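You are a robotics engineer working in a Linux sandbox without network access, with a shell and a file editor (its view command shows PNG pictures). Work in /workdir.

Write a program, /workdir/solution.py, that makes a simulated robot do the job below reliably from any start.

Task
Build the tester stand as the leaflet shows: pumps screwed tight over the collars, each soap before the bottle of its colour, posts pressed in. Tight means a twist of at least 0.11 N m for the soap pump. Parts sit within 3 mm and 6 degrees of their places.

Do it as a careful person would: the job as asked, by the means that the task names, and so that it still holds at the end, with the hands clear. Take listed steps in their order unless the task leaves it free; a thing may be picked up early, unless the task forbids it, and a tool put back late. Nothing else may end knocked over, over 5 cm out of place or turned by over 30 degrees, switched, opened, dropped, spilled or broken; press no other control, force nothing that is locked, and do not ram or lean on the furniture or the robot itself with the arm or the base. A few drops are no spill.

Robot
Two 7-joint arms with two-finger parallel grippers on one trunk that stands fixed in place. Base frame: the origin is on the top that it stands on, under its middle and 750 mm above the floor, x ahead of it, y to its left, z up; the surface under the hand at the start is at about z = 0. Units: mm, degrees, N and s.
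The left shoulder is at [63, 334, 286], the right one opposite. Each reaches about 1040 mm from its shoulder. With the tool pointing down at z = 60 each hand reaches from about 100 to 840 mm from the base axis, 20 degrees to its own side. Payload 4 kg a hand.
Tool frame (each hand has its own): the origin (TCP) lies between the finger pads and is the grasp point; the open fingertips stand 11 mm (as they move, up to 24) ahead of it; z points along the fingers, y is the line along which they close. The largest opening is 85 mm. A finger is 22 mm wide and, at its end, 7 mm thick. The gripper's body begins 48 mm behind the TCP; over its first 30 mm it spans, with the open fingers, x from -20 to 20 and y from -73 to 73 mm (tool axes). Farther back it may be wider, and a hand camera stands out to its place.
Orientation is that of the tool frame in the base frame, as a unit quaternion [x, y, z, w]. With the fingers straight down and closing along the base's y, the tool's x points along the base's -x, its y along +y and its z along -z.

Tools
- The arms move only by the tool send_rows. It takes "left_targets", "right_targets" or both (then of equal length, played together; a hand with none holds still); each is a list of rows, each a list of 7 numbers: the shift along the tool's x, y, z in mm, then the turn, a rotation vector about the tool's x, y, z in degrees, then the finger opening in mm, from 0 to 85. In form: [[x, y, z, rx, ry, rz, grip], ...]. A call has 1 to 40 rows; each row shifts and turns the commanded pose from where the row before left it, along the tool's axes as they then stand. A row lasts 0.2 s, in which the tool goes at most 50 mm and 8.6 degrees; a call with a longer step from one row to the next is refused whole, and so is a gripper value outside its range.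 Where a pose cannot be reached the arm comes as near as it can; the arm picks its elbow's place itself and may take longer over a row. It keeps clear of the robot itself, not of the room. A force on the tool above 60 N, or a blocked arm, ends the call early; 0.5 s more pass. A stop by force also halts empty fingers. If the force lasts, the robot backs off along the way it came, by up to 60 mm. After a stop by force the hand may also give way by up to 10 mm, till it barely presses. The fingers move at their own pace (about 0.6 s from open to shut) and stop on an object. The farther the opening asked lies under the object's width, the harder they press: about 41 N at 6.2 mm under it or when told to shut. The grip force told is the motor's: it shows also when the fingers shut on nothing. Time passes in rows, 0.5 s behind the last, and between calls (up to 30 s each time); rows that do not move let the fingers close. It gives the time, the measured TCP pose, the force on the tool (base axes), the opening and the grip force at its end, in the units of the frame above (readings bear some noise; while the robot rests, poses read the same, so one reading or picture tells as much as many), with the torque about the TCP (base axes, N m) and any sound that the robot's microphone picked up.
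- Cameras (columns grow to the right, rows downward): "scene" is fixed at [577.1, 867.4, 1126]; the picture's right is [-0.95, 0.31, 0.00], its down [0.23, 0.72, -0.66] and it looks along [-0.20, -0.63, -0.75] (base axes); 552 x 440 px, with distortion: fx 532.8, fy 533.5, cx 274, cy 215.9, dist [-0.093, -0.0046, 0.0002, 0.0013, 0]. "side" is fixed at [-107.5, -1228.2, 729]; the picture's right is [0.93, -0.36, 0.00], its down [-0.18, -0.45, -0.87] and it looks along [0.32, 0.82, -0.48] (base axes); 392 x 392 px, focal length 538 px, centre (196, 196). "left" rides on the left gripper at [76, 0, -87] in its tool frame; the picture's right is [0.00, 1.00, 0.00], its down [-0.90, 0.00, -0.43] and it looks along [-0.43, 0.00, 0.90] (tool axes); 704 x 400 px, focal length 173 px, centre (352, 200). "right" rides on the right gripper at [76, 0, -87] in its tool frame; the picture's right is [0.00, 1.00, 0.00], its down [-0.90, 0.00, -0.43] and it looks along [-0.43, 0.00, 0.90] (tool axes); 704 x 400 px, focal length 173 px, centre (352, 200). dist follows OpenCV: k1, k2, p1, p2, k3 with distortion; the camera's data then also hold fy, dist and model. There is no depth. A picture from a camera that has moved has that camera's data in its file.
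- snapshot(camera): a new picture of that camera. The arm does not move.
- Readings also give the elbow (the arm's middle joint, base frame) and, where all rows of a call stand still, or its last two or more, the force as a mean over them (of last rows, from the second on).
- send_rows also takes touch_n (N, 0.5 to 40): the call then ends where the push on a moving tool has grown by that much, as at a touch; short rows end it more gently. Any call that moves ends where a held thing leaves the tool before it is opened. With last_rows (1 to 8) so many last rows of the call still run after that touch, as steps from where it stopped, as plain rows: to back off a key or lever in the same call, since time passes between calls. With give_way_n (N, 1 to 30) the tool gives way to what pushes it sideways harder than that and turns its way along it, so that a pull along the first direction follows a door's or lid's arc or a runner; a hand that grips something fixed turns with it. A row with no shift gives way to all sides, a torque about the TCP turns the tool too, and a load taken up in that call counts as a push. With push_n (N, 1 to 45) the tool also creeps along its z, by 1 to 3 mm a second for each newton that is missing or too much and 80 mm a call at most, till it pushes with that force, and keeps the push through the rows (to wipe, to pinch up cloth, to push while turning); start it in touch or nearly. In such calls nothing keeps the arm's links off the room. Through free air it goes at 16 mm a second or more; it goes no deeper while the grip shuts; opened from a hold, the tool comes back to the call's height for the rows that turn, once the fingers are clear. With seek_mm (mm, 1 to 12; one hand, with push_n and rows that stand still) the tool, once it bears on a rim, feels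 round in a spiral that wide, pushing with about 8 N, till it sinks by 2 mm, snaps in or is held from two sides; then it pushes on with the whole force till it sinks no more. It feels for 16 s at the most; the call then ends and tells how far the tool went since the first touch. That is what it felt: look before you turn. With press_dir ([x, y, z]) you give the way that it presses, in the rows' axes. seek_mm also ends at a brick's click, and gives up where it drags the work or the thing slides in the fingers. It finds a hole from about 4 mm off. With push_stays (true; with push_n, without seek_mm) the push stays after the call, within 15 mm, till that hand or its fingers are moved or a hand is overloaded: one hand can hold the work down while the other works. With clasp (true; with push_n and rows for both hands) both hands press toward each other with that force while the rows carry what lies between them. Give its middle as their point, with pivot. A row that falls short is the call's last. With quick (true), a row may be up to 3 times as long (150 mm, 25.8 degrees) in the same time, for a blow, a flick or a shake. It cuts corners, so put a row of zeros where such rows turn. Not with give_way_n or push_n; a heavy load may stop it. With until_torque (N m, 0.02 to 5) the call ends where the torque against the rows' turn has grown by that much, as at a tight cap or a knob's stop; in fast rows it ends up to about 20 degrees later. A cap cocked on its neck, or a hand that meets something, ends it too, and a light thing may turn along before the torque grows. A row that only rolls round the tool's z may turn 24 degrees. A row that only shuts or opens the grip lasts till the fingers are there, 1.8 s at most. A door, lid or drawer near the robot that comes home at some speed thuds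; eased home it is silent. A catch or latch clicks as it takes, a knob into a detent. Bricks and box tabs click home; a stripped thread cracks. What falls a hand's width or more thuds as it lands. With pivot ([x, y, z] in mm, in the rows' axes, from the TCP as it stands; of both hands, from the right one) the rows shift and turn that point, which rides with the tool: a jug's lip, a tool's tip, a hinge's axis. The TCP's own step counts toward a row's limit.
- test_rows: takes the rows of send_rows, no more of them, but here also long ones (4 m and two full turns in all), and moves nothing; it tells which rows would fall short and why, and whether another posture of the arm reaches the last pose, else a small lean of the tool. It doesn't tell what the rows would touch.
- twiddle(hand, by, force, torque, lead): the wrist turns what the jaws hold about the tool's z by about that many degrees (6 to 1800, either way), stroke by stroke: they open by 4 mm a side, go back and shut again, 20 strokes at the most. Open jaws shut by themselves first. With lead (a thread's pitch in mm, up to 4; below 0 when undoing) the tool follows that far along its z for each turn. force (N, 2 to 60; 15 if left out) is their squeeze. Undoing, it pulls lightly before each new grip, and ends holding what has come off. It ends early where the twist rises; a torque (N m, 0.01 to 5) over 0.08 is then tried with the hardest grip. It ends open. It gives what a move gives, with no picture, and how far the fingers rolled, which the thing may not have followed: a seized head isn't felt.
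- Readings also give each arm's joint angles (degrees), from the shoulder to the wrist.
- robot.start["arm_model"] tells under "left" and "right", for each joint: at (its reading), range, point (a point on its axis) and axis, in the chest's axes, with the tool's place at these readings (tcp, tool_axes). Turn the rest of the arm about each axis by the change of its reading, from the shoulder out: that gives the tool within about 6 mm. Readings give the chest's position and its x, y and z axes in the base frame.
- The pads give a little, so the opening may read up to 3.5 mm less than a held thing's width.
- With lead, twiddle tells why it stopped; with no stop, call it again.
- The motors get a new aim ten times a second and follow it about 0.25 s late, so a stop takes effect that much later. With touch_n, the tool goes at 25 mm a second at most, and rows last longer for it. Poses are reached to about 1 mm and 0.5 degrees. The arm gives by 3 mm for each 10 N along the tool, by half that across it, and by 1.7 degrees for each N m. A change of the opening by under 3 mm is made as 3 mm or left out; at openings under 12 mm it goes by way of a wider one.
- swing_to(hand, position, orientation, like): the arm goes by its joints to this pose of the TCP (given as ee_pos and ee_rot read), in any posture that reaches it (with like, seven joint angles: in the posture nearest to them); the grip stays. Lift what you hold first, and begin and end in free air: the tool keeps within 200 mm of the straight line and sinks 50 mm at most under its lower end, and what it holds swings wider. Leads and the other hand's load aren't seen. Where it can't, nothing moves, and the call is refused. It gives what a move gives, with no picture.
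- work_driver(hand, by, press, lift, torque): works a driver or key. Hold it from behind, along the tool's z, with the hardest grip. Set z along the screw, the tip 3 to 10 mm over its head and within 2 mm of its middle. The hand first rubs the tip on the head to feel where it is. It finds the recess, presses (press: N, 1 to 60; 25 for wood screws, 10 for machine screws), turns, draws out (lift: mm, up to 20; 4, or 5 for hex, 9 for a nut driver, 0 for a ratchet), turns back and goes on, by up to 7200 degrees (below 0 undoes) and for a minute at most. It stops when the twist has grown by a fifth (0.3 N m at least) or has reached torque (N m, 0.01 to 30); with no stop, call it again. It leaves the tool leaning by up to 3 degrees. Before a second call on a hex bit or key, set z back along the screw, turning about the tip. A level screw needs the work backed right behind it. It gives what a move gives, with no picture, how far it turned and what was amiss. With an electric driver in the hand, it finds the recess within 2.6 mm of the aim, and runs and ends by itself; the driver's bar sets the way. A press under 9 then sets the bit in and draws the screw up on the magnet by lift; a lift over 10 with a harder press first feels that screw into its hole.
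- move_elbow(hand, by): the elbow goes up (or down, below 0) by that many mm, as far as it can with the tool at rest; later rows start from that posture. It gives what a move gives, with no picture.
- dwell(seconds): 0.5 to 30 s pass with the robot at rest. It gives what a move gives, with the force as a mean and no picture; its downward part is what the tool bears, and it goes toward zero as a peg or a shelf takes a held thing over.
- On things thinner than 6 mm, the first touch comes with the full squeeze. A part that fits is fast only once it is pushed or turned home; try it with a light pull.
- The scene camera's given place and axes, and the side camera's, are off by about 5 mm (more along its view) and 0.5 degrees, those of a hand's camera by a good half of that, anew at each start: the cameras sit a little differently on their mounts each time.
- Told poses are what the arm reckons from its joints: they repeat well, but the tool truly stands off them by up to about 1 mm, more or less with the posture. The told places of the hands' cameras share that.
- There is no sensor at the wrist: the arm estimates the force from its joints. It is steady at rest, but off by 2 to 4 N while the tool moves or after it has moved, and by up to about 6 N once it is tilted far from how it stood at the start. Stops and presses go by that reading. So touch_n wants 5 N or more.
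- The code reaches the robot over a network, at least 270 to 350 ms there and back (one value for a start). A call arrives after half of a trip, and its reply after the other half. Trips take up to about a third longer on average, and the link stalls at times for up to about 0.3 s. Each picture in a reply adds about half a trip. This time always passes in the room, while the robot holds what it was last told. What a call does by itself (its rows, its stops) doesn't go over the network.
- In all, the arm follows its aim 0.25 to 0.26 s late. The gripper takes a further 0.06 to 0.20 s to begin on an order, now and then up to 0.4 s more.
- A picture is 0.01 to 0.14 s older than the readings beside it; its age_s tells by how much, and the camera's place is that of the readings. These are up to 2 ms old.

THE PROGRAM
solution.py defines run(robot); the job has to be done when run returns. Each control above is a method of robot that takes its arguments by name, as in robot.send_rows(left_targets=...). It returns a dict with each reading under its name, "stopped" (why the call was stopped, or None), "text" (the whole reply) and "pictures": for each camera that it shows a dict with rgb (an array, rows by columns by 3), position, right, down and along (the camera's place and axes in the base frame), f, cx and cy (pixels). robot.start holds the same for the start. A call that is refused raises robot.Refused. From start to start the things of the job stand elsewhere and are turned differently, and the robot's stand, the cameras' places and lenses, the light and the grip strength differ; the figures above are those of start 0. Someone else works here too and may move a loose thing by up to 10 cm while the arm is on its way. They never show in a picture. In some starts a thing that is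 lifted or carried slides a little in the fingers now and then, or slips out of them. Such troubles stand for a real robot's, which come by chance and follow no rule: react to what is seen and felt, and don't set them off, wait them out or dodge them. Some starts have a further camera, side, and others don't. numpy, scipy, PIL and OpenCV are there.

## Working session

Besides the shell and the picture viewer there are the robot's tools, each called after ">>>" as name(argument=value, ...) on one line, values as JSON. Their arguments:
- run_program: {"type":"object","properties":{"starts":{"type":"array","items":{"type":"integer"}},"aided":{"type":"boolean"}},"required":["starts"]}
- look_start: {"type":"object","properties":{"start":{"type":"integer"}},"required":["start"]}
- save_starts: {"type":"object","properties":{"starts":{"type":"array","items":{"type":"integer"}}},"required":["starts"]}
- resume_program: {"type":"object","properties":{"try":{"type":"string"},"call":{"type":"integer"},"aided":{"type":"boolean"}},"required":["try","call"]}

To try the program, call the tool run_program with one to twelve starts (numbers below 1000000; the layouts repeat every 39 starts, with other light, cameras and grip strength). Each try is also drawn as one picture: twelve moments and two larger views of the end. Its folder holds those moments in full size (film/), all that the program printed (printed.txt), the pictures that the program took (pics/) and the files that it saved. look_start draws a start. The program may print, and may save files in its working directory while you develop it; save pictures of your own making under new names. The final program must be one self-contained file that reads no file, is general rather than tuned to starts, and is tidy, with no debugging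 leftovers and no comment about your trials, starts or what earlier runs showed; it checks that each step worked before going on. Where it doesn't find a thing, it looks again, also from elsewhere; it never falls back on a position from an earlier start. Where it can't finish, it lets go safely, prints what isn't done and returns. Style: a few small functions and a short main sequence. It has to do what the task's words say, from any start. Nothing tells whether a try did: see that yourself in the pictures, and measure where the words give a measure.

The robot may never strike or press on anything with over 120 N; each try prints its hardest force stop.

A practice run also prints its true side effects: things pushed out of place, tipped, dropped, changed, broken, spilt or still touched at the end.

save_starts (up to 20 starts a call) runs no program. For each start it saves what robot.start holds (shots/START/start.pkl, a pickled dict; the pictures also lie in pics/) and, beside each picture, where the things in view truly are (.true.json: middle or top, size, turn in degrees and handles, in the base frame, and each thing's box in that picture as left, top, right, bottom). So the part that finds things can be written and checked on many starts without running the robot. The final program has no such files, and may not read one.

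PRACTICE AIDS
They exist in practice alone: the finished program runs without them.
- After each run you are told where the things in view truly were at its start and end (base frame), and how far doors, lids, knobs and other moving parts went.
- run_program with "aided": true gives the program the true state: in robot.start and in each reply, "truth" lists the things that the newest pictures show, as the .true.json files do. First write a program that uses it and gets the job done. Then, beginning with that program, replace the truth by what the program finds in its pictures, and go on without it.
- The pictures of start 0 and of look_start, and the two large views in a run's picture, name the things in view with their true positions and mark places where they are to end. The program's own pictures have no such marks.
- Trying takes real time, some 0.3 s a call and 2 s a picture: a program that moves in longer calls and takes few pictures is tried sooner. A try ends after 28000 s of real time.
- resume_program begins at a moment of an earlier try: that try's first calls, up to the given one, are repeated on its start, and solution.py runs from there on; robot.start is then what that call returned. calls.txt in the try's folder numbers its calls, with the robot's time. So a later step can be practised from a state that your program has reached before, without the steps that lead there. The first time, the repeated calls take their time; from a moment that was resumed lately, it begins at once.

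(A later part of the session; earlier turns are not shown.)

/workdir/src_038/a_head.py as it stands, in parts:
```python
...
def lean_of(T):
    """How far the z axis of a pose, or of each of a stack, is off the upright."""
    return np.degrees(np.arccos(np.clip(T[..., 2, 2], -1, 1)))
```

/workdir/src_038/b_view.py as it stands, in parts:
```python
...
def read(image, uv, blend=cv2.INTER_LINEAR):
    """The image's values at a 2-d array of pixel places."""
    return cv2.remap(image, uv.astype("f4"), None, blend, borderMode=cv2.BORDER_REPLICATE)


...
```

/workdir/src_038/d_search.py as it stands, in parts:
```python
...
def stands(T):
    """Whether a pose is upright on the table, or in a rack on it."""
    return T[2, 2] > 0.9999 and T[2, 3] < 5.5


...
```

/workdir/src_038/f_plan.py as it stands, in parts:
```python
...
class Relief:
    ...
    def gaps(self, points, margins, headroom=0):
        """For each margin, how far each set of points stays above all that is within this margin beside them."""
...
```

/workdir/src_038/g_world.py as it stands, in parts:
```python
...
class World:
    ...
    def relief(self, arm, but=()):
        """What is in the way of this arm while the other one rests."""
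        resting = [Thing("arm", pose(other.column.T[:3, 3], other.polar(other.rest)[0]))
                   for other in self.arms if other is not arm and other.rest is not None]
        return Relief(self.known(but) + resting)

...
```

View /workdir/view/a.png

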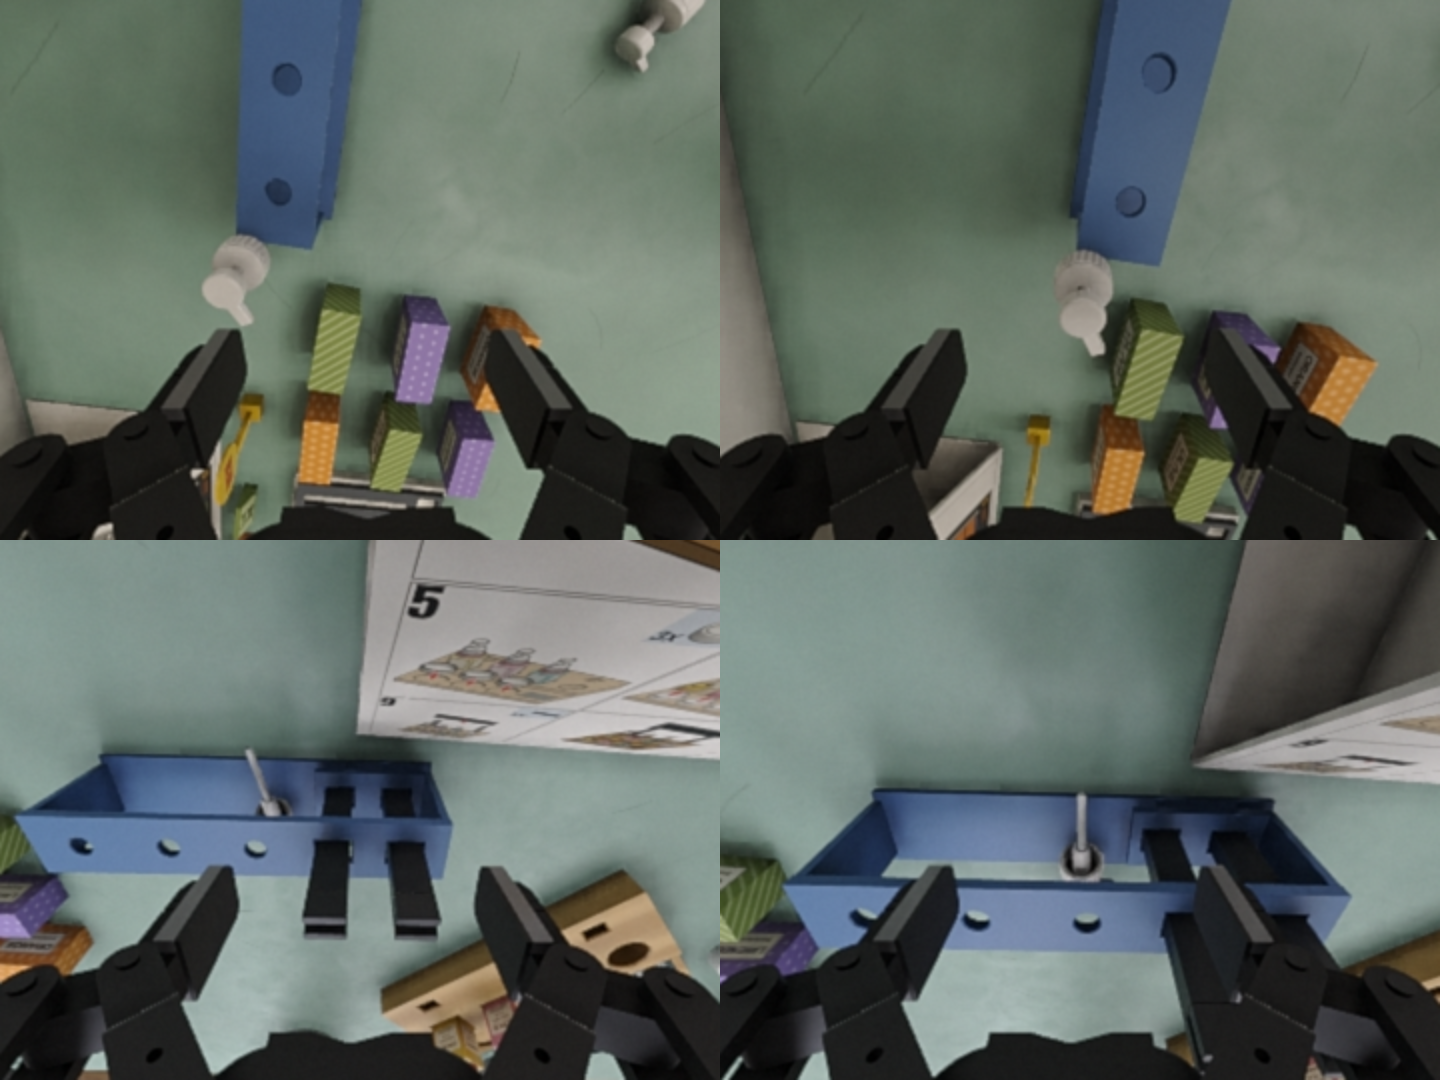

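```bash
cd /workdir; ls; cat final.sh; grep -n "def draw_out" -A75 src/h_job.py
```

```text
__pycache__
build.sh
dev
final.sh
pics
runs
shots
solution.py
src
src_023
src_024
src_025
src_031
src_032
src_035b
src_036
src_037
src_038
start0
view
#!/bin/bash
# the tidy build: src without the debugging lines
cd /workdir; cat src/*.py | grep -vE '^\s*note\(|#D$' > solution.py; python3 -m py_compile solution.py && wc -l solution.py
grep -nE 'note|#D|traceback|open\(|pickle' solution.py; awk 'length>120 {print "long: "FNR}' solution.py
57:def draw_out(world, arm):
58-    """Draws a thing that lay partly under the leaflet, the rack or an arm's column out to the side."""
59-    thing, roofs = arm.held, Relief([other for other in world.known() if other.kind in ("leaflet", "rack", "column")])
60-    sweep = [circle(23.5, 35, n=16)] * (thing.kind == "pump")  # its nozzle may point anywhere
61-    points = np.maximum(apply(thing.T, np.vstack([thing.skin, *sweep])), [-FAR, -FAR, 0])[:, None]
62-    under = roofs.gaps(points, [4.5])[0] < -25
63-    if stands(thing.T) or sweep and lean_of(thing.T) < 25 or not under.any():
64-        return
65-    away, turns = heading(arm.T[:3, 3] - points[under, 0].mean(0)), np.arange(-60, 61, 20)
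66-    shifts = np.array([np.outer(range(0, 120, 5), pose(yaw=away + turn)[:3, 0]) for turn in turns]) + 4 * UP
67-    hand = apply(arm.T, hand_skin(round(arm.width), round(arm.width)))
68-    clear = world.relief(arm, [thing]).gaps(hand + shifts[:, :, None], [0])[0] > -2
69-    left = (roofs.gaps(points + shifts[:, :, None, None], [9])[0] < -25).sum(-1)
70-    free = np.cumprod(clear & (left <= left[:, :1] + 5), axis=1)
71-    cost = np.where(free, left, FAR) + norm(shifts, axis=-1) / 200 + np.abs(turns[:, None]) / 1000
72-    outs = np.array([shifted(arm.T, shift) for shift in shifts.reshape(-1, 3)])
73-    raised, out = outs[0], outs[np.argmin(cost.ravel() + ramp(arm.ease(shifted(outs, 120 * UP)), 10, -15))]
74-    note("draw out", under.sum(), cost.min(), (out - arm.T)[:3, 3])
75-    arm.follow([raised] + line(raised, out, 5), touch_n=9)
76-
77-
78-def take(world, thing, choose):
79-    """Grasps the thing and lifts it clear."""
80-    plan = hover(world, thing, choose)
81-    arm = plan.arm
82-    arm.grip(openings(thing.kind, plan.width)[0])
83-    extra = 2 * (thing.kind == "pump" and plan.width < 6)  # a thin tube is easily missed
84-    if descend(arm, shifted(plan.pick, -extra * UP), 5, 8) > 2.5 + extra:
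85-        raise Trouble(f"the fingers met something on their way to the {thing}")
86-    arm.grip(0)
87-    if not max(plan.width - 4, 1.5) < arm.width < plan.width + 2.5:
88-        raise Trouble(f"the fingers did not get hold of the {thing}")
89-    error = inv(arm.T) @ plan.pick  # the pads make good what of it lies across them
90-    arm.held = thing
91-    arm.hold = pose(error[:3, 3] * [1, 0, 1], 0, heading(error[[2, 0], 2])) @ inv(plan.pick) @ thing.T
92-    draw_out(world, arm)
93-    lift(arm, 100 if thing.kind == "post" else 45)
94-    return plan
95-
96-
97-def check_hold(arm, view):
98-    """Sees whether the held thing has slid down in the fingers, or a pump sits askew between them."""
99-    thing, before = arm.held, arm.held.T
100-    if thing.kind == "sign":  # the camera sees only its edge
101-        return
102-    pads, fits = pose(apply(arm.T, (fingertip(arm.width) - 6) * UP), heading(arm.T[:, 1]) - 90), []
103-    sigma = [1.5, 0.2, 4, 0.7, 0.7, 0.2] if thing.kind == "pump" else [0.3, 0.2, 5, 0.2, 0.4, 0.2]
104-    for skew in (0, -6, 6) if thing.kind == "pump" else (0,):
105-        thing.T = pads @ twist([0, 0, 0, skew, 0, 0]) @ inv(pads) @ before
106-        match = refine(thing, {view: view.cover([])}, sigma, (8, 5, 3, 2, 2), pads)
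107-        fits.append((match - 0.1 * (skew != 0), skew, thing.T))
108-    match, skew, T = max(fits, key=lambda fit: fit[0])
109-    change = inv(pads) @ T @ inv(before) @ pads
110-    thing.T = T  #D
111-    note("hold", thing, match, change[:3, 3], Rotation.from_matrix(change[:3, :3]).as_rotvec(degrees=True)[:2], skew)
112-    if match > 0.25 and (skew or norm(change[:3, 3]) > 2):
113-        arm.hold = inv(arm.T) @ T
114-    thing.T = arm.T @ arm.hold
115-
116-
117-def aim(arm, goal, near):
118-    """The tool's pose next to near that has the held thing at the goal."""
119-    spin, period = spin_of(inv(goal) @ near @ arm.hold), PERIODS.get(arm.held.kind)
120-    return goal @ pose(yaw=period * round(spin / period) if period else spin) @ inv(arm.hold)
121-
122-
123-def press(arm, force, **options):
124-    """Pushes straight down till the tool bears the force."""
125-    for _ in range(4):
126-        arm.follow([arm.T] * 5, push_n=force, press_dir=(-arm.T[2, :3]).tolist(), **options)
127-        if options or arm.told("wrist_force")[2] > 0.75 * force:
128-            break
129-
130-
131-def line_up(world, arm, near, step):
132-    """Brings the held thing just over the step's place, looking on the way down; gives the tool's pose at home."""
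```

```bash
cd /workdir; diff src_038/h_job.py src/h_job.py; diff -rq src_038 src; cat /tmp/d1.py; cat /tmp/r2.py
```

```text
60,62c60,63
<     points = apply(thing.T, thing.skin)[:, None]
<     under = roofs.gaps(points, [0])[0] < -25
<     if stands(thing.T) or not under.any():
---
>     sweep = [circle(23.5, 35, n=16)] * (thing.kind == "pump")  # its nozzle may point anywhere
>     points = np.maximum(apply(thing.T, np.vstack([thing.skin, *sweep])), [-FAR, -FAR, 0])[:, None]
>     under = roofs.gaps(points, [4.5])[0] < -25
>     if stands(thing.T) or sweep and lean_of(thing.T) < 25 or not under.any():
64c65
<     away, turns = heading(arm.T[:3, 3] - points[under, 0].mean(0)), np.array([0, -20, 20, -40, 40])
---
>     away, turns = heading(arm.T[:3, 3] - points[under, 0].mean(0)), np.arange(-60, 61, 20)
67,69c68,71
<     free = np.cumprod(world.relief(arm, [thing]).gaps(hand + shifts[:, :, None], [0])[0] > -2, axis=1)
<     left = (roofs.gaps(points + shifts[:, :, None, None], [6])[0] < -25).sum(-1)
<     cost = np.where(free, left, FAR) + norm(shifts, axis=-1) / 200 + np.abs(turns[:, None]) / 400
---
>     clear = world.relief(arm, [thing]).gaps(hand + shifts[:, :, None], [0])[0] > -2
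>     left = (roofs.gaps(points + shifts[:, :, None, None], [9])[0] < -25).sum(-1)
>     free = np.cumprod(clear & (left <= left[:, :1] + 5), axis=1)
>     cost = np.where(free, left, FAR) + norm(shifts, axis=-1) / 200 + np.abs(turns[:, None]) / 1000
154c156
<     if kind != "pump" and arm.T[2, 3] - T[2, 3] > (1.2 if kind == "dish" else 2.5):
---
>     if kind not in ("pump", "soap") and arm.T[2, 3] - T[2, 3] > (1.2 if kind == "dish" else 2.5):
169c171
<         if not is_pump and (abs(short) > 1 or step.kind not in ("soap", "sign")):  # a push lets these two drift
---
>         if not is_pump and abs(short) >= {"soap": 3, "sign": 1}.get(step.kind, 0):  # a push lets these two drift
242,248c244,268
< def centre_sign(world, arm, sign, step, grasp):
<     """Slides the sign along its slots till it is seen in their middle; grasp is the pose in which it was let go."""
<     for _ in range(3):
<         covers = world.covers(confirm(world, arm, sign, step), sign)
<         goal = sign.T
<         refine(sign, covers, [3, 3, 0, 0, 0, 1])
<         beside, sign.T = (inv(goal) @ sign.T)[0, 3], goal
---
> def sign_offset(world, sign, views):
>     """How far the sign is seen off the middle of its slots."""
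>     seen = Thing("sign", sign.T)
>     refine(seen, world.covers(views, sign), [3, 3, 0, 0, 0, 1])
>     return (inv(sign.T) @ seen.T)[0, 3] * sign.T[:3, 0]
> 
> 
> def soap_offset(world, arm, soap, dish):
>     """How far the soap is off the middle of its dish, as far as a picture from straight above tells."""
>     views = visit(world, [vantage(world, soap.centre, 210, [arm], range(-140, 141, 70))])
>     views, seen = [view for view in views if norm((view.T[:3, 3] - soap.centre)[:2]) < 40], Thing("dish", dish.T)
>     if refine(seen, world.covers(views, dish), [3, 3, 0, 0, 0, 0], (4, 2, 2)) < 0.75:
>         return np.zeros(3)
>     spots = np.vstack([circle(radius, 19, n=4 * radius) for radius in range(1, 25)])
>     shares = support(apply(seen.T, spots)[None], soap.colour, world.covers(views, soap, dish))[0]
>     note("soap seen", shares.mean(), (seen.T - dish.T)[:2, 3])
>     return seen.T[:3, :2] @ (shares @ spots[:, :2]) / shares.sum() if shares.mean() > 0.4 else np.zeros(3)
> 
> 
> def centre_up(world, arm, thing, step, grasp):
>     """Slides the sign or a soap till it is seen in the middle of its place; it was let go at the tool's pose grasp."""
>     is_sign = thing.kind == "sign"
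>     for attempts_left in (3, 2, 1, 0):
>         views = confirm(world, arm, thing, step)
>         beside = sign_offset(world, thing, views) if is_sign else soap_offset(world, arm, thing, step.host)
250c270
<         if abs(beside) < 1.5:
---
>         if norm(beside) < 1.5 or not attempts_left:
252c272,273
<         arm.grip(20)
---
>         travel(world, arm, grasp, grasp[2, 3] + 60)
>         arm.grip(20 if is_sign else 46)
255c276,277
<             arm.move(shifted(arm.T, -beside * goal[:3, 0]), touch_n=9)
---
>             arm.move(shifted(arm.T, -beside), touch_n=9)
>             grasp = arm.T
291a314,315
>     seen.T = pose(axis + height * UP, spin_of(seen.T))
>     refine(seen, covers, [3, 3, 8, 1, 1, 6], (4, 3, 2, 2))  # the nozzle's way shows best with the axis left free
403c427
<         if abs(nozzle_error(world, pump, 0)) < 4.5:
---
>         if abs(nozzle_error(world, pump, 0)) < 4.2:
497,498c521,522
<     elif thing.kind == "sign":
<         centre_sign(world, plan.arm, thing, step, grasp)
---
>     elif thing.kind in ("sign", "soap"):
>         centre_up(world, plan.arm, thing, step, grasp)
Files src_038/h_job.py and src/h_job.py differ
exec(open('/workdir/dev/lib.py').read())
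white_point=lambda rgb:np.zeros(2); find_table=lambda v:np.eye(4); white0=lambda *a:np.zeros(2)
new=draw_out; s=open('/workdir/src_038/h_job.py').read(); exec(s[s.index('def draw_out'):s.index('def take')]); old=draw_out
note=lambda *a:0
for run in sorted(glob.glob('/workdir/runs/03[256]_start*'))[int(sys.argv[1])::2]:
    run=os.path.basename(run)
    try: tr=trace(run)
    except Exception: continue
    for a,b in zip(tr,tr[1:]):
        i=HANDS.index(b['hand']); h=b['arms'][i]['held']
        if h is None or a['arms'][i]['held'] is not None or a['things'][h][1] is None or stands(a['things'][h][1]): continue
        w=world_of(run,a); arm=w.arms[i]; ths=[t for t in w.things if t.kind in {x[0] for x in a['things']}]; p=ths[h]
        arm.hold=b['arms'][i]['hold']; arm.held=p; arm.T=p.T@inv(arm.hold); arm.width=b['arms'][i]['width']; out=[]
        for f in (old,new):
            got=[]; arm.follow=lambda path,**k:got.append(path[-1]); f(w,arm)
            if not got: out.append(None); continue
            d=(got[0]-arm.T)[:3,3]; P=apply(p.T,p.skin); near=min(((min(t.distance(P+d*u*[1,1,0]+4*UP).min() for u in np.linspace(0,1,12)),t.distance(P).min(),t.kind) for t in w.known([p])),key=lambda x:x[0])
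            out.append('%s near %s %.0f (was %.0f)'%(d[:2].round(),near[2],near[0],near[1]))
        if any(out): print(run,p.kind,'lean %.0f'%lean_of(p.T),'| old',out[0],'| new',out[1],flush=True)
exec(open('/workdir/dev/fake.py').read().split("def dry")[0])
note=lambda *a:print('  .',*map(brief,a))
table,Ts,lens,AT,T2=pickle.load(open('/tmp/r1.pkl','rb'))
robot=Fake(943); w=World(robot); robot.world=w; w.table=table
for t,T in zip(w.things,Ts): t.T=T
for a in w.arms: a.rest=a.from_polar([a.side*90,400,340,0,0,0]); robot.T[a.hand]=a.T=a.rest
arm=w.arms[0]; robot.T['left']=arm.T=AT; w.active=arm; rack=w.things[3]
p=next(t for t in w.things if t.kind=='pump'); goal=w.base.T@pose([38,19,98.5])
tip=lambda T:apply(inv(rack.T)@T,np.array([23.5,0,35]))
p.T=min((p.T@pose(yaw=a) for a in range(0,360,5)),key=lambda T:norm(tip(T)[1:]-[float(sys.argv[1]),6])); print('tip',tip(p.T))
plan=relay_plan(w,p,goal); print(plan.cost,brief(plan.pick),plan.width,'hover',brief(AT))
for op in (27,17): 
    P=apply(plan.pick,np.vstack([s.skin(0,3) for s in gripper(op)])); print(op,[(t.kind,round(min(t.distance(P+z*UP).min() for z in range(0,120,4)),1)) for t in w.things[3:6]])
robot.T['left']=arm.T=plan.pick; robot.grip=17; arm.grip(0); arm.held=p; arm.hold=inv(arm.T)@p.T
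T0=arm.T.copy(); draw_out(w,arm); print('drawn',(arm.T-T0)[:3,3])
for name,T in (('old',T0),('new',arm.T.copy())):
    robot.T['left']=arm.T=shifted(T,45*UP); p.T=arm.T@arm.hold
    path=way(w,arm,at_height(T2,40),93,-4); print(name,[x[:3,3].round().tolist() for x in path[:12]])
    P=np.vstack([np.vstack([s.skin(0,4) for s in gripper(17)]),apply(arm.hold,p.skin)]); full=[T for A,B in zip([arm.T,*path],path) for T in line(A,B,5,2)]
    print([(t.kind,round(min(t.distance(apply(x,P)).min() for x in full[:80]),1)) for t in w.things[3:6]], 'axis to rack',min(rack.distance(apply(x@arm.hold,np.array([0,0,35.]))) for x in full[:80]))
```

```bash
cd /workdir; python3 - <<'E'
s=open('src/h_job.py').read()
s=s.replace("if stands(thing.T) or sweep and lean_of(thing.T) < 25 or not under.any():","if stands(thing.T) or not under.any():")
s=s.replace("""    clear = world.relief(arm, [thing]).gaps(hand + shifts[:, :, None], [0])[0] > -2
    left = (roofs.gaps(points + shifts[:, :, None, None], [9])[0] < -25).sum(-1)
    free = np.cumprod(clear & (left <= left[:, :1] + 5), axis=1)
""","""    free = np.cumprod(world.relief(arm, [thing]).gaps(hand + shifts[:, :, None], [0])[0] > -2, axis=1)
    left = (roofs.gaps(points + shifts[:, :, None, None], [9])[0] < -25).sum(-1)
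""")
open('src/h_job.py','w').write(s)
E
nproc; (timeout 250 python3 /tmp/d1.py 0 > /tmp/d1_0.txt 2>&1 &  timeout 250 python3 /tmp/d1.py 1 > /tmp/d1_1.txt 2>&1 & timeout 250 python3 /tmp/r2.py 15 > /tmp/r2.txt 2>&1; wait); cat /tmp/d1_0.txt /tmp/d1_1.txt /tmp/r2.txt
```

```text
2
032_start33 pump lean 113 | old [85.  5.] near rack 4 (was 5) | new [85.  5.] near rack 4 (was 5)
032_start35 pump lean 77 | old [ 8. 18.] near rack 2 (was 0) | new [13.  7.] near rack 4 (was 0)
035_start7 pump lean 88 | old [ 10. -11.] near rack 6 (was 5) | new [ 11. -10.] near rack 6 (was 5)
036_start37 pump lean 90 | old [ 24. -17.] near column -8 (was -8) | new [23.  9.] near column -8 (was -8)
036_start54 pump lean 83 | old None | new [ 2. 10.] near carton -10 (was -10)
036_start68 pump lean 8 | old [-0. 10.] near rack -1 (was -1) | new [-0. 15.] near rack -1 (was -1)
032_start1 pump lean 91 | old [-37. -59.] near rack 12 (was 8) | new [-40. -64.] near rack 12 (was 8)
032_start34 pump lean 72 | old [20. 15.] near rack 12 (was 8) | new [24.  7.] near rack 12 (was 8)
032_start5 pump lean 75 | old [-20.  35.] near leaflet -22 (was -22) | new [-7. 39.] near leaflet -22 (was -22)
036_start4 pump lean 95 | old [25.  3.] near leaflet 0 (was 0) | new [40.  3.] near leaflet 0 (was 0)
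036_start6 pump lean 88 | old None | new [-18.   9.] near rack 5 (was 3)
tip [-93.7  23.1   7.8]
7.863056085008465 [554.1 374.6 45.5 yaw -6.5 lean 12.1] 17 hover [553.9 374.0 120.4 yaw -7.1 lean 11.8]
27 [('rack', np.float64(8.9)), ('post', np.float64(43.1)), ('post', np.float64(80.0))]
17 [('rack', np.float64(9.3)), ('post', np.float64(43.1)), ('post', np.float64(80.0))]
  . draw out 7 0.08 [  9.6 -11.5   4. ]
drawn [  9.6 -11.5   4. ]
  . paths pump [(156, 32), (216, 23), (204, 26)]
old [[554.0, 375.0, 107.0], [554.0, 375.0, 123.0], [554.0, 375.0, 140.0], [554.0, 375.0, 156.0], [554.0, 375.0, 156.0], [554.0, 375.0, 156.0], [526.0, 371.0, 156.0], [498.0, 368.0, 156.0], [470.0, 365.0, 156.0], [443.0, 361.0, 156.0], [415.0, 358.0, 136.0], [387.0, 354.0, 116.0]]
[('rack', np.float64(-0.3)), ('post', np.float64(19.0)), ('post', np.float64(63.4))] axis to rack 23.262648495561166
  . paths pump [(221, 22), (204, 26), (204, 32)]
new [[564.0, 363.0, 112.0], [564.0, 363.0, 129.0], [564.0, 363.0, 146.0], [564.0, 363.0, 163.0], [564.0, 363.0, 181.0], [564.0, 363.0, 181.0], [564.0, 363.0, 181.0], [568.0, 329.0, 201.0], [570.0, 294.0, 221.0], [570.0, 259.0, 221.0], [567.0, 223.0, 221.0], [562.0, 188.0, 221.0]]
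[('rack', np.float64(9.4)), ('post', np.float64(26.3)), ('post', np.float64(24.2))] axis to rack 32.91431260516458
```

```bash
cd /workdir; sed -n 130,560p src/h_job.py
```

```text
def line_up(world, arm, near, step):
    """Brings the held thing just over the step's place, looking on the way down; gives the tool's pose at home."""
    depth = DEPTHS[step.kind]
    for _ in range(3):
        T = aim(arm, step.goal(), near)
        view, = look_from(world, arm, T, T[2, 3] + depth + 30)
        check_hold(arm, view)
        if track(world, [view], step.carriers):
            break
        find_base(world)
    descend(arm, shifted(aim(arm, step.goal(), near), UP * (depth + 8)), 5, 8)
    view = arm.look()
    check_hold(arm, view)
    track(world, [view], step.carriers)
    return aim(arm, step.goal(), near)


def push_home(arm, kind, T):
    """Presses what has entered its place down to the tool's pose T; tells whether that was all it needs."""
    if kind == "post":
        upright = lean_of(arm.T) > 130  # a hand that lies flat would press with its knuckles
        for force in (28, 40) if upright else ():
            if "snap" not in arm.heard:
                press(arm, force)
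        return "snap" in arm.heard or upright and arm.T[2, 3] - T[2, 3] < 3
    if kind not in ("pump", "soap") and arm.T[2, 3] - T[2, 3] > (1.2 if kind == "dish" else 2.5):
        press(arm, 10, seek_mm=3)
        note("sought", arm.T[2, 3] - T[2, 3], (arm.T - T)[:2, 3])
    return True


def insert(world, arm, near, step):
    """Lowers the held thing into the step's place; a tube that misses is tried at a slant. Tells whether it is home."""
    depth, is_pump = DEPTHS[step.kind], step.kind == "pump"
    for attempt, slant in enumerate((5, -10, 5) if is_pump else (0, 0, 0)):
        T = line_up(world, arm, near, step)
        arm.heard, fits = "", min(depth - 3, 10)
        short = descend(arm, shifted(T, -4 * UP), 3, 6) - 4
        if fits < short < 40 and (attempt or is_pump):
            press(arm, 8, seek_mm=4)
        if not is_pump and abs(short) >= {"soap": 3, "sign": 1}.get(step.kind, 0):  # a push lets these two drift
            press(arm, 10)
        note("short", short, arm.T[2, 3] - T[2, 3], (arm.T - T)[:2, 3])
        if -8 < arm.T[2, 3] - T[2, 3] < fits:
            return push_home(arm, step.kind, T)
        lift(arm, T[2, 3] + depth + 15 - arm.T[2, 3])
        pads = pose((fingertip(arm.width) - 6) * UP)
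        arm.hold = pads @ pose(pitch=slant) @ inv(pads) @ arm.hold
    raise Trouble(f"the {arm.held} does not go into its place")


def release(arm, rise=60):
    """Opens the fingers and lifts them off."""
    arm.grip(openings(arm.held.kind, round(arm.width))[1] if arm.held else max(arm.opening, arm.told("width") + 8))
    arm.follow(line(arm.T, shifted(arm.T, rise * UP), 12))


def lay_down(world, arm, goals):
    """Leaves the held thing at the easiest of these goals."""
    thing = arm.held
    poses, width = np.vstack([turned(thing.kind, T, np.arange(0, 180, 10)) for T in goals]), round(arm.width)
    tools = poses @ inv(arm.hold)
    cost = strain(arm, world.relief(arm, [thing]), tools, hand_skin(openings(thing.kind, width)[1], width))
    cost += 2 * np.abs(tools[..., 2, 1])
    if cost.min() == np.inf:
        raise Trouble(f"there is no room for the {thing}")
    best = cost.argmin()
    check_hold(arm, *look_from(world, arm, tools[best], tools[best][2, 3] + 40))
    descend(arm, shifted(aim(arm, poses[best], tools[best]), -8 * UP), 4, 6)
    release(arm)
    thing.T = poses[best]


def set_aside(world, thing, goal):
    plan = take(world, thing, lambda: relay_plan(world, thing, goal))
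    thing.detours += 1
    lay_down(world, plan.arm, [plan.goal])


def misplacement(thing, goal):
    """By how many mm and degrees a thing is off its goal."""
    error = inv(goal) @ thing.T
    spin = abs(wrap(spin_of(error), PERIODS.get(thing.kind, 1e-6)))
    shift = apply(error, thing.middle * UP) - thing.middle * UP
    return norm(np.maximum(shift, [-FAR, -FAR, shift[2] / 3])), max(lean_of(error), spin)  # it can hardly sit too low


def sits(world, thing, step, views):
    """Tells whether the views show the thing in the step's place."""
    covers, goal = world.covers(views, thing), step.goal()
    if thing.kind in PERIODS:
        goal = goal @ pose(yaw=PERIODS[thing.kind] * round(spin_of(inv(goal) @ thing.T) / PERIODS[thing.kind]))
    thing.T = goal
    match = refine(thing, covers, [2, 2, 2, 3, 3, 3], (6, 4, 2, 2))
    merit = match * contrast(thing, thing.T[None], covers)[0]
    shift, turn = misplacement(thing, goal)
    note("sits", thing, match, merit, shift, turn, (inv(goal) @ thing.T)[:3, 3])
    if match < 0.4 or merit < 0.08 or shift > 3.5 or turn > 6:
        return False
    thing.T = goal
    return True


def confirm(world, arm, thing, step):
    """Looks whether the thing that was let go sits right; in doubt, also from both sides."""
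    for sides in (thing.kind == "sign", True):
        views = look_from(world, arm, arm.T, arm.T[2, 3], True) if sides else [arm.look()]
        track(world, views, step.carriers)
        if sits(world, thing, step, views):
            return views
    raise Trouble(f"the {thing} does not sit right")


def sign_offset(world, sign, views):
    """How far the sign is seen off the middle of its slots."""
    seen = Thing("sign", sign.T)
    refine(seen, world.covers(views, sign), [3, 3, 0, 0, 0, 1])
    return (inv(sign.T) @ seen.T)[0, 3] * sign.T[:3, 0]


def soap_offset(world, arm, soap, dish):
    """How far the soap is off the middle of its dish, as far as a picture from straight above tells."""
    views = visit(world, [vantage(world, soap.centre, 210, [arm], range(-140, 141, 70))])
    views, seen = [view for view in views if norm((view.T[:3, 3] - soap.centre)[:2]) < 40], Thing("dish", dish.T)
    if refine(seen, world.covers(views, dish), [3, 3, 0, 0, 0, 0], (4, 2, 2)) < 0.75:
        return np.zeros(3)
    spots = np.vstack([circle(radius, 19, n=4 * radius) for radius in range(1, 25)])
    shares = support(apply(seen.T, spots)[None], soap.colour, world.covers(views, soap, dish))[0]
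    note("soap seen", shares.mean(), (seen.T - dish.T)[:2, 3])
    return seen.T[:3, :2] @ (shares @ spots[:, :2]) / shares.sum() if shares.mean() > 0.4 else np.zeros(3)


def centre_up(world, arm, thing, step, grasp):
    """Slides the sign or a soap till it is seen in the middle of its place; it was let go at the tool's pose grasp."""
    is_sign = thing.kind == "sign"
    for attempts_left in (3, 2, 1, 0):
        views = confirm(world, arm, thing, step)
        beside = sign_offset(world, thing, views) if is_sign else soap_offset(world, arm, thing, step.host)
        note("beside", beside)
        if norm(beside) < 1.5 or not attempts_left:
            return
        travel(world, arm, grasp, grasp[2, 3] + 60)
        arm.grip(20 if is_sign else 46)
        if descend(arm, grasp, 5, 8) < 2.5:
            arm.grip(0)
            arm.move(shifted(arm.T, -beside), touch_n=9)
            grasp = arm.T
        release(arm)


# ---------------------------------------------------------------- screwing a pump on

THREAD, PITCH, TWIST = 728.5, 3.0, 0.18
UNDO, SLIP = 24.0, 9.5  # the turn that takes a pump off its thread, and how far the fingers slip in it
CAUGHT, SEATED, TIGHT = 103.5, 98.5, 92.0  # heights of the cap: on the bottle's lip, on its thread, screwed down


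def is_loose(pump):
    return pump.T[2, 3] > SEATED - 0.01


def nozzle_error(world, pump, to_come):
    """How far the pump is to be turned so that its nozzle faces the front after the turn that is to come."""
    return wrap(to_come - 90 - spin_of(inv(world.base.T) @ pump.T))


def sight_pump(world, step):
    """Looks straight down on the pump to see where its nozzle points and, if it is loose, how high it rests."""
    pump, bottle = step.thing, step.host
    arm, T = vantage(world, pump.centre, 270)
    arm.opening = 85.0
    views = look_from(world, arm, T, T[2, 3])
    if not track(world, views, step.carriers[:1]):
        find_base(world)
        raise Trouble("the base is not where it was")
    covers, axis = world.covers(views, pump), bottle.T[:3, 3] * [1, 1, 0]
    height = SEATED + 1 if is_loose(pump) else pump.T[2, 3]
    poses = np.array([pose(axis + height * UP, yaw) for yaw in range(0, 360, 3)])
    spout = support(apply(poses, np.mgrid[15:23:2, -2:3:2, 36:37].reshape(3, -1).T), "white", covers).mean(1)
    seen = Thing("pump", poses[gaussian_filter1d(spout, 2, mode="wrap").argmax()])
    refine(seen, covers, [1, 1, 8, 3, 3, 3], (6, 4, 3, 2, 2), pose(axis + height * UP))
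    if is_loose(pump):
        height = CAUGHT if seen.T[2, 3] > SEATED + 3.1 or lean_of(seen.T) > 4 else SEATED
    seen.T = pose(axis + height * UP, spin_of(seen.T))
    refine(seen, covers, [3, 3, 8, 1, 1, 6], (4, 3, 2, 2))  # the nozzle's way shows best with the axis left free
    pump.T = pose(axis + height * UP, spin_of(seen.T))
    note("pump", spout.max(), np.median(spout), shifted(seen.T, -axis), height, "nozzle", spin_of(inv(world.base.T) @ pump.T))


def stroke_plan(world, pump, by, back=0):
    """The arm and grasp for the longest stroke toward this turn of the pump, after one back, and how long it is."""
    best, steps = [], np.r_[0, back, np.copysign(np.arange(10, 181, 10), by)]
    for arm in world.arms:
        relief = world.relief(arm, [pump])
        for yaw in np.add.outer([0, 180], [0, -15, 15, -30, 30]).ravel():
            poses = np.array([pump.T @ tool((4.5 + fingertip(28.7)) * UP, yaw + step) for step in steps])
            cost = strain(arm, relief, poses, hand_skin(46, 28.7))
            spin = arm.posture(poses)[0][:, 6]
            free = np.cumprod((cost < np.inf) & (np.abs(spin - spin[0]) < 200)).sum()
            length = min(10 * (free - 2), abs(by))
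            cost = cost[0] - length / 30 + abs(wrap(yaw, 180)) / 60 + 2 * (arm is not world.active)
            best.append((cost if length > 0 else np.inf, arm, poses[0], np.copysign(length, by)))
    cost, *stroke = min(best, key=lambda option: option[0])
    if cost == np.inf:
        raise Trouble("no hand can turn the pump")
    return stroke


def reach_cap(world, arm, T):
    """Puts open fingers round the pump's cap."""
    arm.opening = 44.0
    travel(world, arm, T, T[2, 3] + 50)
    arm.opening = 44.0
    if descend(arm, T, 5, 8) > 2.5:
        raise Trouble("the fingers met something on their way to the pump's cap")


def grip_cap(world, arm, T, step):
    """Takes hold of the pump's cap; where there is none, the pump counts as lost."""
    reach_cap(world, arm, T)
    arm.grip(0)
    pump = step.thing
    if arm.width < 25 and is_loose(pump):
        pump.placed, pump.last, pump.T, step.thing = False, pump.centre, None, None
    if not 25 < arm.width < 31:
        raise Trouble("the fingers did not get hold of the pump's cap")


def leave_cap(arm):
    arm.opening = 44.0
    release(arm, 50)


def seat_pump(world, step):
    """Winds the loose pump off its thread, turns it to where its nozzle is to start, and presses it on again."""
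    pump = step.thing
    arm, T, by = stroke_plan(world, pump, nozzle_error(world, pump, THREAD) + SLIP, UNDO)
    grip_cap(world, arm, T, step)
    start = arm.T[2, 3]  #D
    turns = np.r_[np.arange(6, UNDO, 2), np.linspace(UNDO, by, int(abs(by - UNDO) / 8) + 2)]
    arm.follow([shifted(T, min(rise, 9) * UP) @ pose(yaw=-turn) for rise, turn in enumerate(turns)])
    descend(arm, shifted(T @ pose(yaw=-by), -9 * UP), 2, 6)
    z = arm.T[2, 3]  #D
    press(arm, 8, seek_mm=3)
    note("seat", by, z - start, arm.T[2, 3] - start, (arm.T - T)[:2, 3])
    pump.T = pump.T @ pose(yaw=by - SLIP)
    leave_cap(arm)
    sight_pump(world, step)


def tighten(world, pump):
    """Screws the pump down, stroke by stroke, till the wrist feels it tight."""
    total = 0  #D
    for _ in range(10):
        arm, T, by = stroke_plan(world, pump, -180)
        reach_cap(world, arm, T)
        stopped = arm.call("twiddle", hand=arm.hand, by=max(float(-by), 6), force=15, torque=TWIST, lead=PITCH)
        rolled = abs(arm.reading["fingers rolled"])
        pump.T = pump.T @ pose(-UP * min(PITCH * rolled / 360, pump.T[2, 3] - TIGHT), -rolled)
        total += rolled  #D
        note("stroke", by, rolled, total, stopped, (arm.T - T)[:3, 3])
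        arm.opening = float(arm.told("width"))
        arm.follow(line(arm.T, shifted(arm.T, 50 * UP), 12))
        if stopped and "torque" in stopped:
            return
    pump.T = at_height(pump.T, SEATED)  # it can't be on its thread
    raise Trouble("the pump does not get tight")


def unscrew(world, step):
    """Winds the tight pump back to the start of its thread."""
    pump, left = step.thing, THREAD + SLIP
    pump.T = at_height(pump.T, TIGHT)
    while left > 1:
        arm, T, by = stroke_plan(world, pump, min(left, 180))
        grip_cap(world, arm, T, step)
        arm.follow([T @ pose(-UP * PITCH * turn / 360, -turn) for turn in np.linspace(0, by, int(by / 8) + 2)])
        pump.T, left = pump.T @ pose(UP * PITCH * by / 360, by), left - by
        note("undo", by, left, arm.told("wrist_force"), arm.told("wrist_torque"))
        leave_cap(arm)
    pump.T = at_height(pump.T, SEATED)


def screw(world, step):
    """Screws the pump tight; where its nozzle then misses the front, it is undone and started anew."""
    pump = step.thing
    for attempt in range(3):
        if attempt:
            unscrew(world, step)
        sight_pump(world, step)
        for _ in range(4 if is_loose(pump) else 0):
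            seat_pump(world, step)
            if abs(nozzle_error(world, pump, THREAD)) < 3 and pump.T[2, 3] < SEATED + 1:
                break
        tighten(world, pump)
        sight_pump(world, step)
        if abs(nozzle_error(world, pump, 0)) < 4.2:
            return
    print(f"{step}: the nozzle stays off the front")


# ---------------------------------------------------------------- the job

class Step:
    """A part's place in the frame of the base; needs are the steps whose parts carry it."""

    def __init__(self, base, kind, position, colour=None, needs=()):
        self.base, self.kind, self.place, self.colour, self.needs = base, kind, pose(position), colour, needs
        self.thing, self.done = None, False

    def __repr__(self):
        return f"{self.colour or ''} {self.kind} at {self.place[:2, 3].astype(int).tolist()}".strip()

    def takes(self, thing):
        return not self.thing and thing.kind == self.kind and self.colour in (None, thing.colour)

    @property
    def carriers(self):
        """The parts on whose axis this one sits."""
        return [need.thing for need in self.needs if self.kind != "sign"]

    @property
    def host(self):
        return self.carriers[0] if self.carriers else None

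    def goal(self):
        T = self.base.T @ self.place
        return shifted(T, (self.host.T - T)[:3, 3] * [1, 1, 0]) if self.host else T


def leaflet_steps(base):
    """The steps in the leaflet's order. Seen from the front, the base's x points to the right and its y to the back."""
    lanes = (-106, -34, 38)
    bottles = [Step(base, "bottle", [x, 19, 12], colour) for x, colour in zip(lanes, SCENTS)]
    collars = [Step(base, "collar", [x, 19, 82], None, [bottle]) for x, bottle in zip(lanes, bottles)]
    pumps = [Step(base, "pump", [x, 19, SEATED], None, needs) for x, *needs in zip(lanes, bottles, collars)]
    dishes = [Step(base, "dish", [x, -62.6, 12]) for x in lanes]
    soaps = [Step(base, "soap", [x, -62.6, 17], colour, [dish]) for x, colour, dish in zip(lanes, SCENTS, dishes)]
    posts = [Step(base, "post", [x, 79, 10]) for x in (-100, 100)]
    holder, sign = Step(base, "holder", [112, 19, 12]), Step(base, "sign", [0, 79, 136], None, posts)
    return [*bottles, *collars, *pumps, *dishes, *soaps, holder, *posts, sign]


def obstacle(world, thing, goal, stuck):
    """A loose thing that leans on this one or, if that is stuck, keeps the hand off it."""
    near = sorted((other for other in world.loose() if other.T is not None and other is not thing),
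                  key=lambda other: thing.distance(apply(other.T, other.skin)).min())[:3]
    for count, other in enumerate(near, 1):
        points = apply(other.T, other.skin)
        touches = thing.distance(points[points[:, 2] > 0.5 * thing.centre[2]]).min(initial=FAR) < 4
        leans = other.kind == "pump" != thing.kind and touches and (lean_of(other.T) < 85 or thing.centre[2] < 15)
        blocks = stuck and min(best_plan(world, thing, [goal], 0, near[:count]).cost,
                               relay_plan(world, thing, goal, near[:count]).cost) < np.inf
        if (leans or blocks) and relay_plan(world, other, goal).cost < np.inf:
            return other
    return None


def in_stock(world, step):
    """The loose parts for the step whose places are known; where there is none, one is searched for."""
    parts = [thing for thing in world.loose() if step.takes(thing)]
    if all(thing.T is None for thing in parts):
        search(world, [max(parts, key=lambda thing: thing.last is not None)])
    return [thing for thing in parts if thing.T is not None]


def fetch(world, steps, step):
    """Makes one move toward the step: its part goes into its place, or else something is first set aside."""
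    goal = step.goal()
    costs = {thing: best_plan(world, thing, [goal]).cost for thing in in_stock(world, step)}
    for thing in sorted(costs, key=costs.get):
        detour = relay_plan(world, thing, goal).cost + 3 * thing.detours if costs[thing] > 5 else np.inf
        stuck = min(costs[thing], detour) == np.inf
        other = obstacle(world, thing, goal, stuck)
        note("STEP", step, thing.T, np.array(list(costs.values())), detour, other)
        if other or not stuck:
            break
    if other:
        return set_aside(world, other, next(later for later in steps if later.takes(other)).goal())
    if stuck:
        review(world, thing.centre)
        raise Trouble(f"no hand gets at the {thing}")
    if detour < costs[thing]:
        return set_aside(world, thing, goal)
    plan = take(world, thing, lambda: best_plan(world, thing, [goal]))
    home = insert(world, plan.arm, plan.put, step)
    grasp = plan.arm.T
    release(plan.arm)
    if thing.kind in ("pump", "post"):  # their fit is felt; once they are fast they must not be taken again
        thing.T = step.goal()
    elif thing.kind in ("sign", "soap"):
        centre_up(world, plan.arm, thing, step, grasp)
    else:
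        confirm(world, plan.arm, thing, step)
    if home:
        thing.placed, step.thing, step.done = True, thing, thing.kind != "pump"


def recover(world):
    """Frees the working hand after trouble; what it still holds goes onto the table. Looks for what got lost."""
    arm = world.active
    arm.mishaps.append(arm.T)
    try:
        if arm.held:
            lift(arm, arm.headroom(arm.T, min(260 - arm.T[2, 3], DEPTHS[arm.held.kind] + 20)))
            lay_down(world, arm, free_poses(world, arm.held))
    except Trouble as trouble:
        print(trouble)
        if arm.held:
            descend(arm, shifted(arm.T, -UP * arm.T[2, 3]), 5, 6)
    release(arm, arm.headroom(arm.T, min(260 - arm.T[2, 3], 60)))
    for thing in world.loose():
        if thing.T is None and thing.last is not None:
            review(world, thing.last)


def build(world, steps):
    for step in steps:
        for _ in range(9):
            if step.done or not all(need.done for need in step.needs) or not (step.thing or in_stock(world, step)):
                break
            try:
                if step.thing:
                    screw(world, step)
                    step.done = True
                else:
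                    fetch(world, steps, step)
            except FAULTS as trouble:
                print(f"{step}: {trouble}")
                note("TROUBLE", step, trouble, "" if isinstance(trouble, Trouble) else "BUG " + __import__("traceback").format_exc())
                with suppress(*FAULTS):
```

```bash
cd /workdir; grep -n "^def visit" -A22 src/*.py | cut -d- -f3- ; grep -n "^def vantage" -A25 src/*.py | cut -d- -f3-; grep -n "^def refine" -A45 src/*.py | cut -d- -f3-; grep -n "^def support" -A22 src/*.py | cut -d- -f3-; for d in runs/03[5678]_*; do echo $d $(stat -c %y $d | cut -c12-19) $(stat -c %y $d/printed.txt | cut -c12-19) $(wc -l < $d/calls.txt); done
```

```text
src/g_world.py:168:def visit(world, stops):
    """Pictures from those of the (arm, tool pose) stops that the hands get to."""
    views = []
    for arm, T in sorted(stops, key=lambda stop: stop[0] is not world.active):
        with suppress(Trouble):
            arm.opening = arm.opening if arm.held else 85.0
            travel(world, arm, T, T[2, 3])
            views.append(arm.look())
    return views


def look_around(world, points, height):
    """Pictures from this height above the points."""
    stops = [vantage(world, point, height) for point in points]
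    return visit(world, sorted(stops, key=lambda stop: -stop[0].side * stop[0].polar(stop[1])[0]))


def wake(world):
    """Brings each arm into its elbow-up posture and chooses where it rests."""
    for arm in world.arms:
        bearing, distance = arm.polar(arm.T)[:2]
        home = arm.from_polar([bearing, min(distance, 380), 340, 0, 0, 0])
        above = shifted(arm.T, UP * max(340 - arm.T[2, 3], 0))

    """The arm and the tool pose that bring a camera most easily to this height above the point."""
    spots = point * [1, 1, 0] + np.vstack([[height * UP]] + [circle(radius, height, n=8) for radius in (70, 150, 260)])
    best = []
    for arm in arms or world.arms:
        poses = np.array([[tool(spot, heading(spot - arm.shoulder) + spin) @ pose(-CAMERA) for spin in spins]
                          for spot in spots])
        cost = strain(arm, world.relief(arm), poses, hand_skin(85, 85) * [1.2, 1.2, 1])
        cost += norm((spots - point)[:, :2], axis=1)[:, None] / 100 + abs(norm((point - arm.shoulder)[:2]) - 480) / 500
        best.append((cost.min() + 0.3 * (arm is not world.active), arm, poses.reshape(-1, 4, 4)[cost.argmin()]))
    return min(best, key=lambda option: option[0])[1:]


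def visit(world, stops):
    """Pictures from those of the (arm, tool pose) stops that the hands get to."""
    views = []
    for arm, T in sorted(stops, key=lambda stop: stop[0] is not world.active):
        with suppress(Trouble):
            arm.opening = arm.opening if arm.held else 85.0
            travel(world, arm, T, T[2, 3])
            views.append(arm.look())
    return views


def look_around(world, points, height):
    """Pictures from this height above the points."""
src/d_fit.py:99:def refine(thing, covers, sigma, reaches=(6, 4, 2, 2), frame=None):
    """Moves the thing onto its edges; sigma is for shifts and turns in the given frame."""
    frame = pose(thing.centre) if frame is None else frame
    local = inv(frame) @ thing.T

    def place(x):
        thing.T = frame @ twist(x) @ local

    return align([(thing, view, cover) for view, cover in covers.items()], place, sigma, reaches)
src/d_search.py:8:def support(points, colour, covers):
    """For a 2-d array of points, the share of the views that show the colour there."""
    votes, total = 0.0, 0.03
    for view, cover in covers.items():
        uv, depth = view.project(points)
        weight = 9e4 / ((points - view.T[:3, 3]) ** 2).sum(-1)
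        weight *= (depth > 20) & (read(cover, uv, cv2.INTER_NEAREST) < points[..., 2] + 1)
        votes, total = votes + weight * view.likeness(colour, uv), total + weight
    return votes / total


def contrast(thing, poses, covers):
    """For a stack of poses, how much more the thing's colour shows inside it than around it."""
    shares = support(apply(poses, np.vstack([thing.inner, thing.outer])), thing.colour, covers)
    return shares[:, :len(thing.inner)].mean(1) - 0.8 * shares[:, len(thing.inner):].mean(1)


def peaks(thing, covers, area, height, count):
    """The places at this height in the area (a grid of 4 mm) where the thing's colour stands out most."""
    field = support(area + height * UP, thing.colour, covers).astype("f4")
    width = np.clip(np.ptp(thing.solids[0].corners, axis=0)[:2].mean() / 2, 12, 100) / 4
    blob = cv2.GaussianBlur(field, (0, 0), 0.6 * width) - 0.9 * cv2.GaussianBlur(field, (0, 0), 1.8 * width)
    top = (blob == cv2.dilate(blob, np.ones((9, 9)))) & (blob > max(0.03, 0.35 * blob.max()))
runs/035_start13 13:01:33 13:00:16 590
runs/035_start14 12:57:22 12:56:18 548
runs/035_start16 13:04:12 13:02:54 626
runs/035_start17 12:07:12 11:58:10 34
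runs/035_start18 11:59:29 11:58:41
runs/035_start20 12:59:50 12:58:33 601
runs/035_start22 13:06:39 13:05:28 670
runs/035_start37 11:59:19 11:58:34
runs/035_start4 13:02:14 13:01:00 576
runs/035_start6 11:59:29 11:58:39
runs/035_start7 13:06:24 13:05:08 647
runs/035_start8 13:15:44 13:14:18 785
runs/036_start17 14:15:34 14:14:21 546
runs/036_start18 14:13:59 14:12:49 516
runs/036_start37 14:19:17 14:18:03 603
runs/036_start4 14:39:07 14:37:37 739
runs/036_start42 14:14:05 14:12:59 536
runs/036_start49 14:25:40 14:24:32 640
runs/036_start54 14:19:17 14:18:03 590
runs/036_start6 14:24:22 14:23:13 689
runs/036_start62 14:17:15 14:16:02 577
runs/036_start67 14:15:05 14:13:53 553
runs/036_start68 14:16:37 14:15:22 608
runs/036_start8 14:19:32 14:18:21 595
runs/037_start117 15:44:47 15:43:43 655
runs/037_start157 15:43:07 15:41:58 644
runs/037_start197 15:40:07 15:39:08 678
runs/037_start239 15:34:35 15:33:34 577
runs/037_start282 15:43:02 15:41:50 647
runs/037_start323 15:39:32 15:38:29 633
runs/037_start363 15:33:50 15:32:49 554
runs/037_start409 15:32:30 15:31:30 538
runs/037_start450 15:41:25 15:40:22 613
runs/037_start492 15:33:37 15:32:40 538
runs/037_start532 15:41:00 15:39:59 652
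runs/037_start572 15:35:07 15:34:07 570
runs/038_start1028 17:07:58 17:06:49 587
runs/038_start612 17:06:42 17:05:32 566
runs/038_start654 17:26:03 17:24:52 782
runs/038_start694 17:35:38 17:34:18 821
runs/038_start734 17:08:21 17:07:17 565
runs/038_start774 17:25:07 17:23:52 745
runs/038_start814 17:10:57 17:09:51 578
runs/038_start854 17:25:21 17:24:07 791
runs/038_start894 17:07:33 17:06:22 562
runs/038_start935 17:11:47 17:10:43 632
runs/038_start943 17:44:54 17:42:33 1115
runs/038_start988 17:20:58 17:19:43 712bash: runs/035_start18/calls.txt: No such file or directory
bash: runs/035_start37/calls.txt: No such file or directory
bash: runs/035_start6/calls.txt: No such file or directory
```

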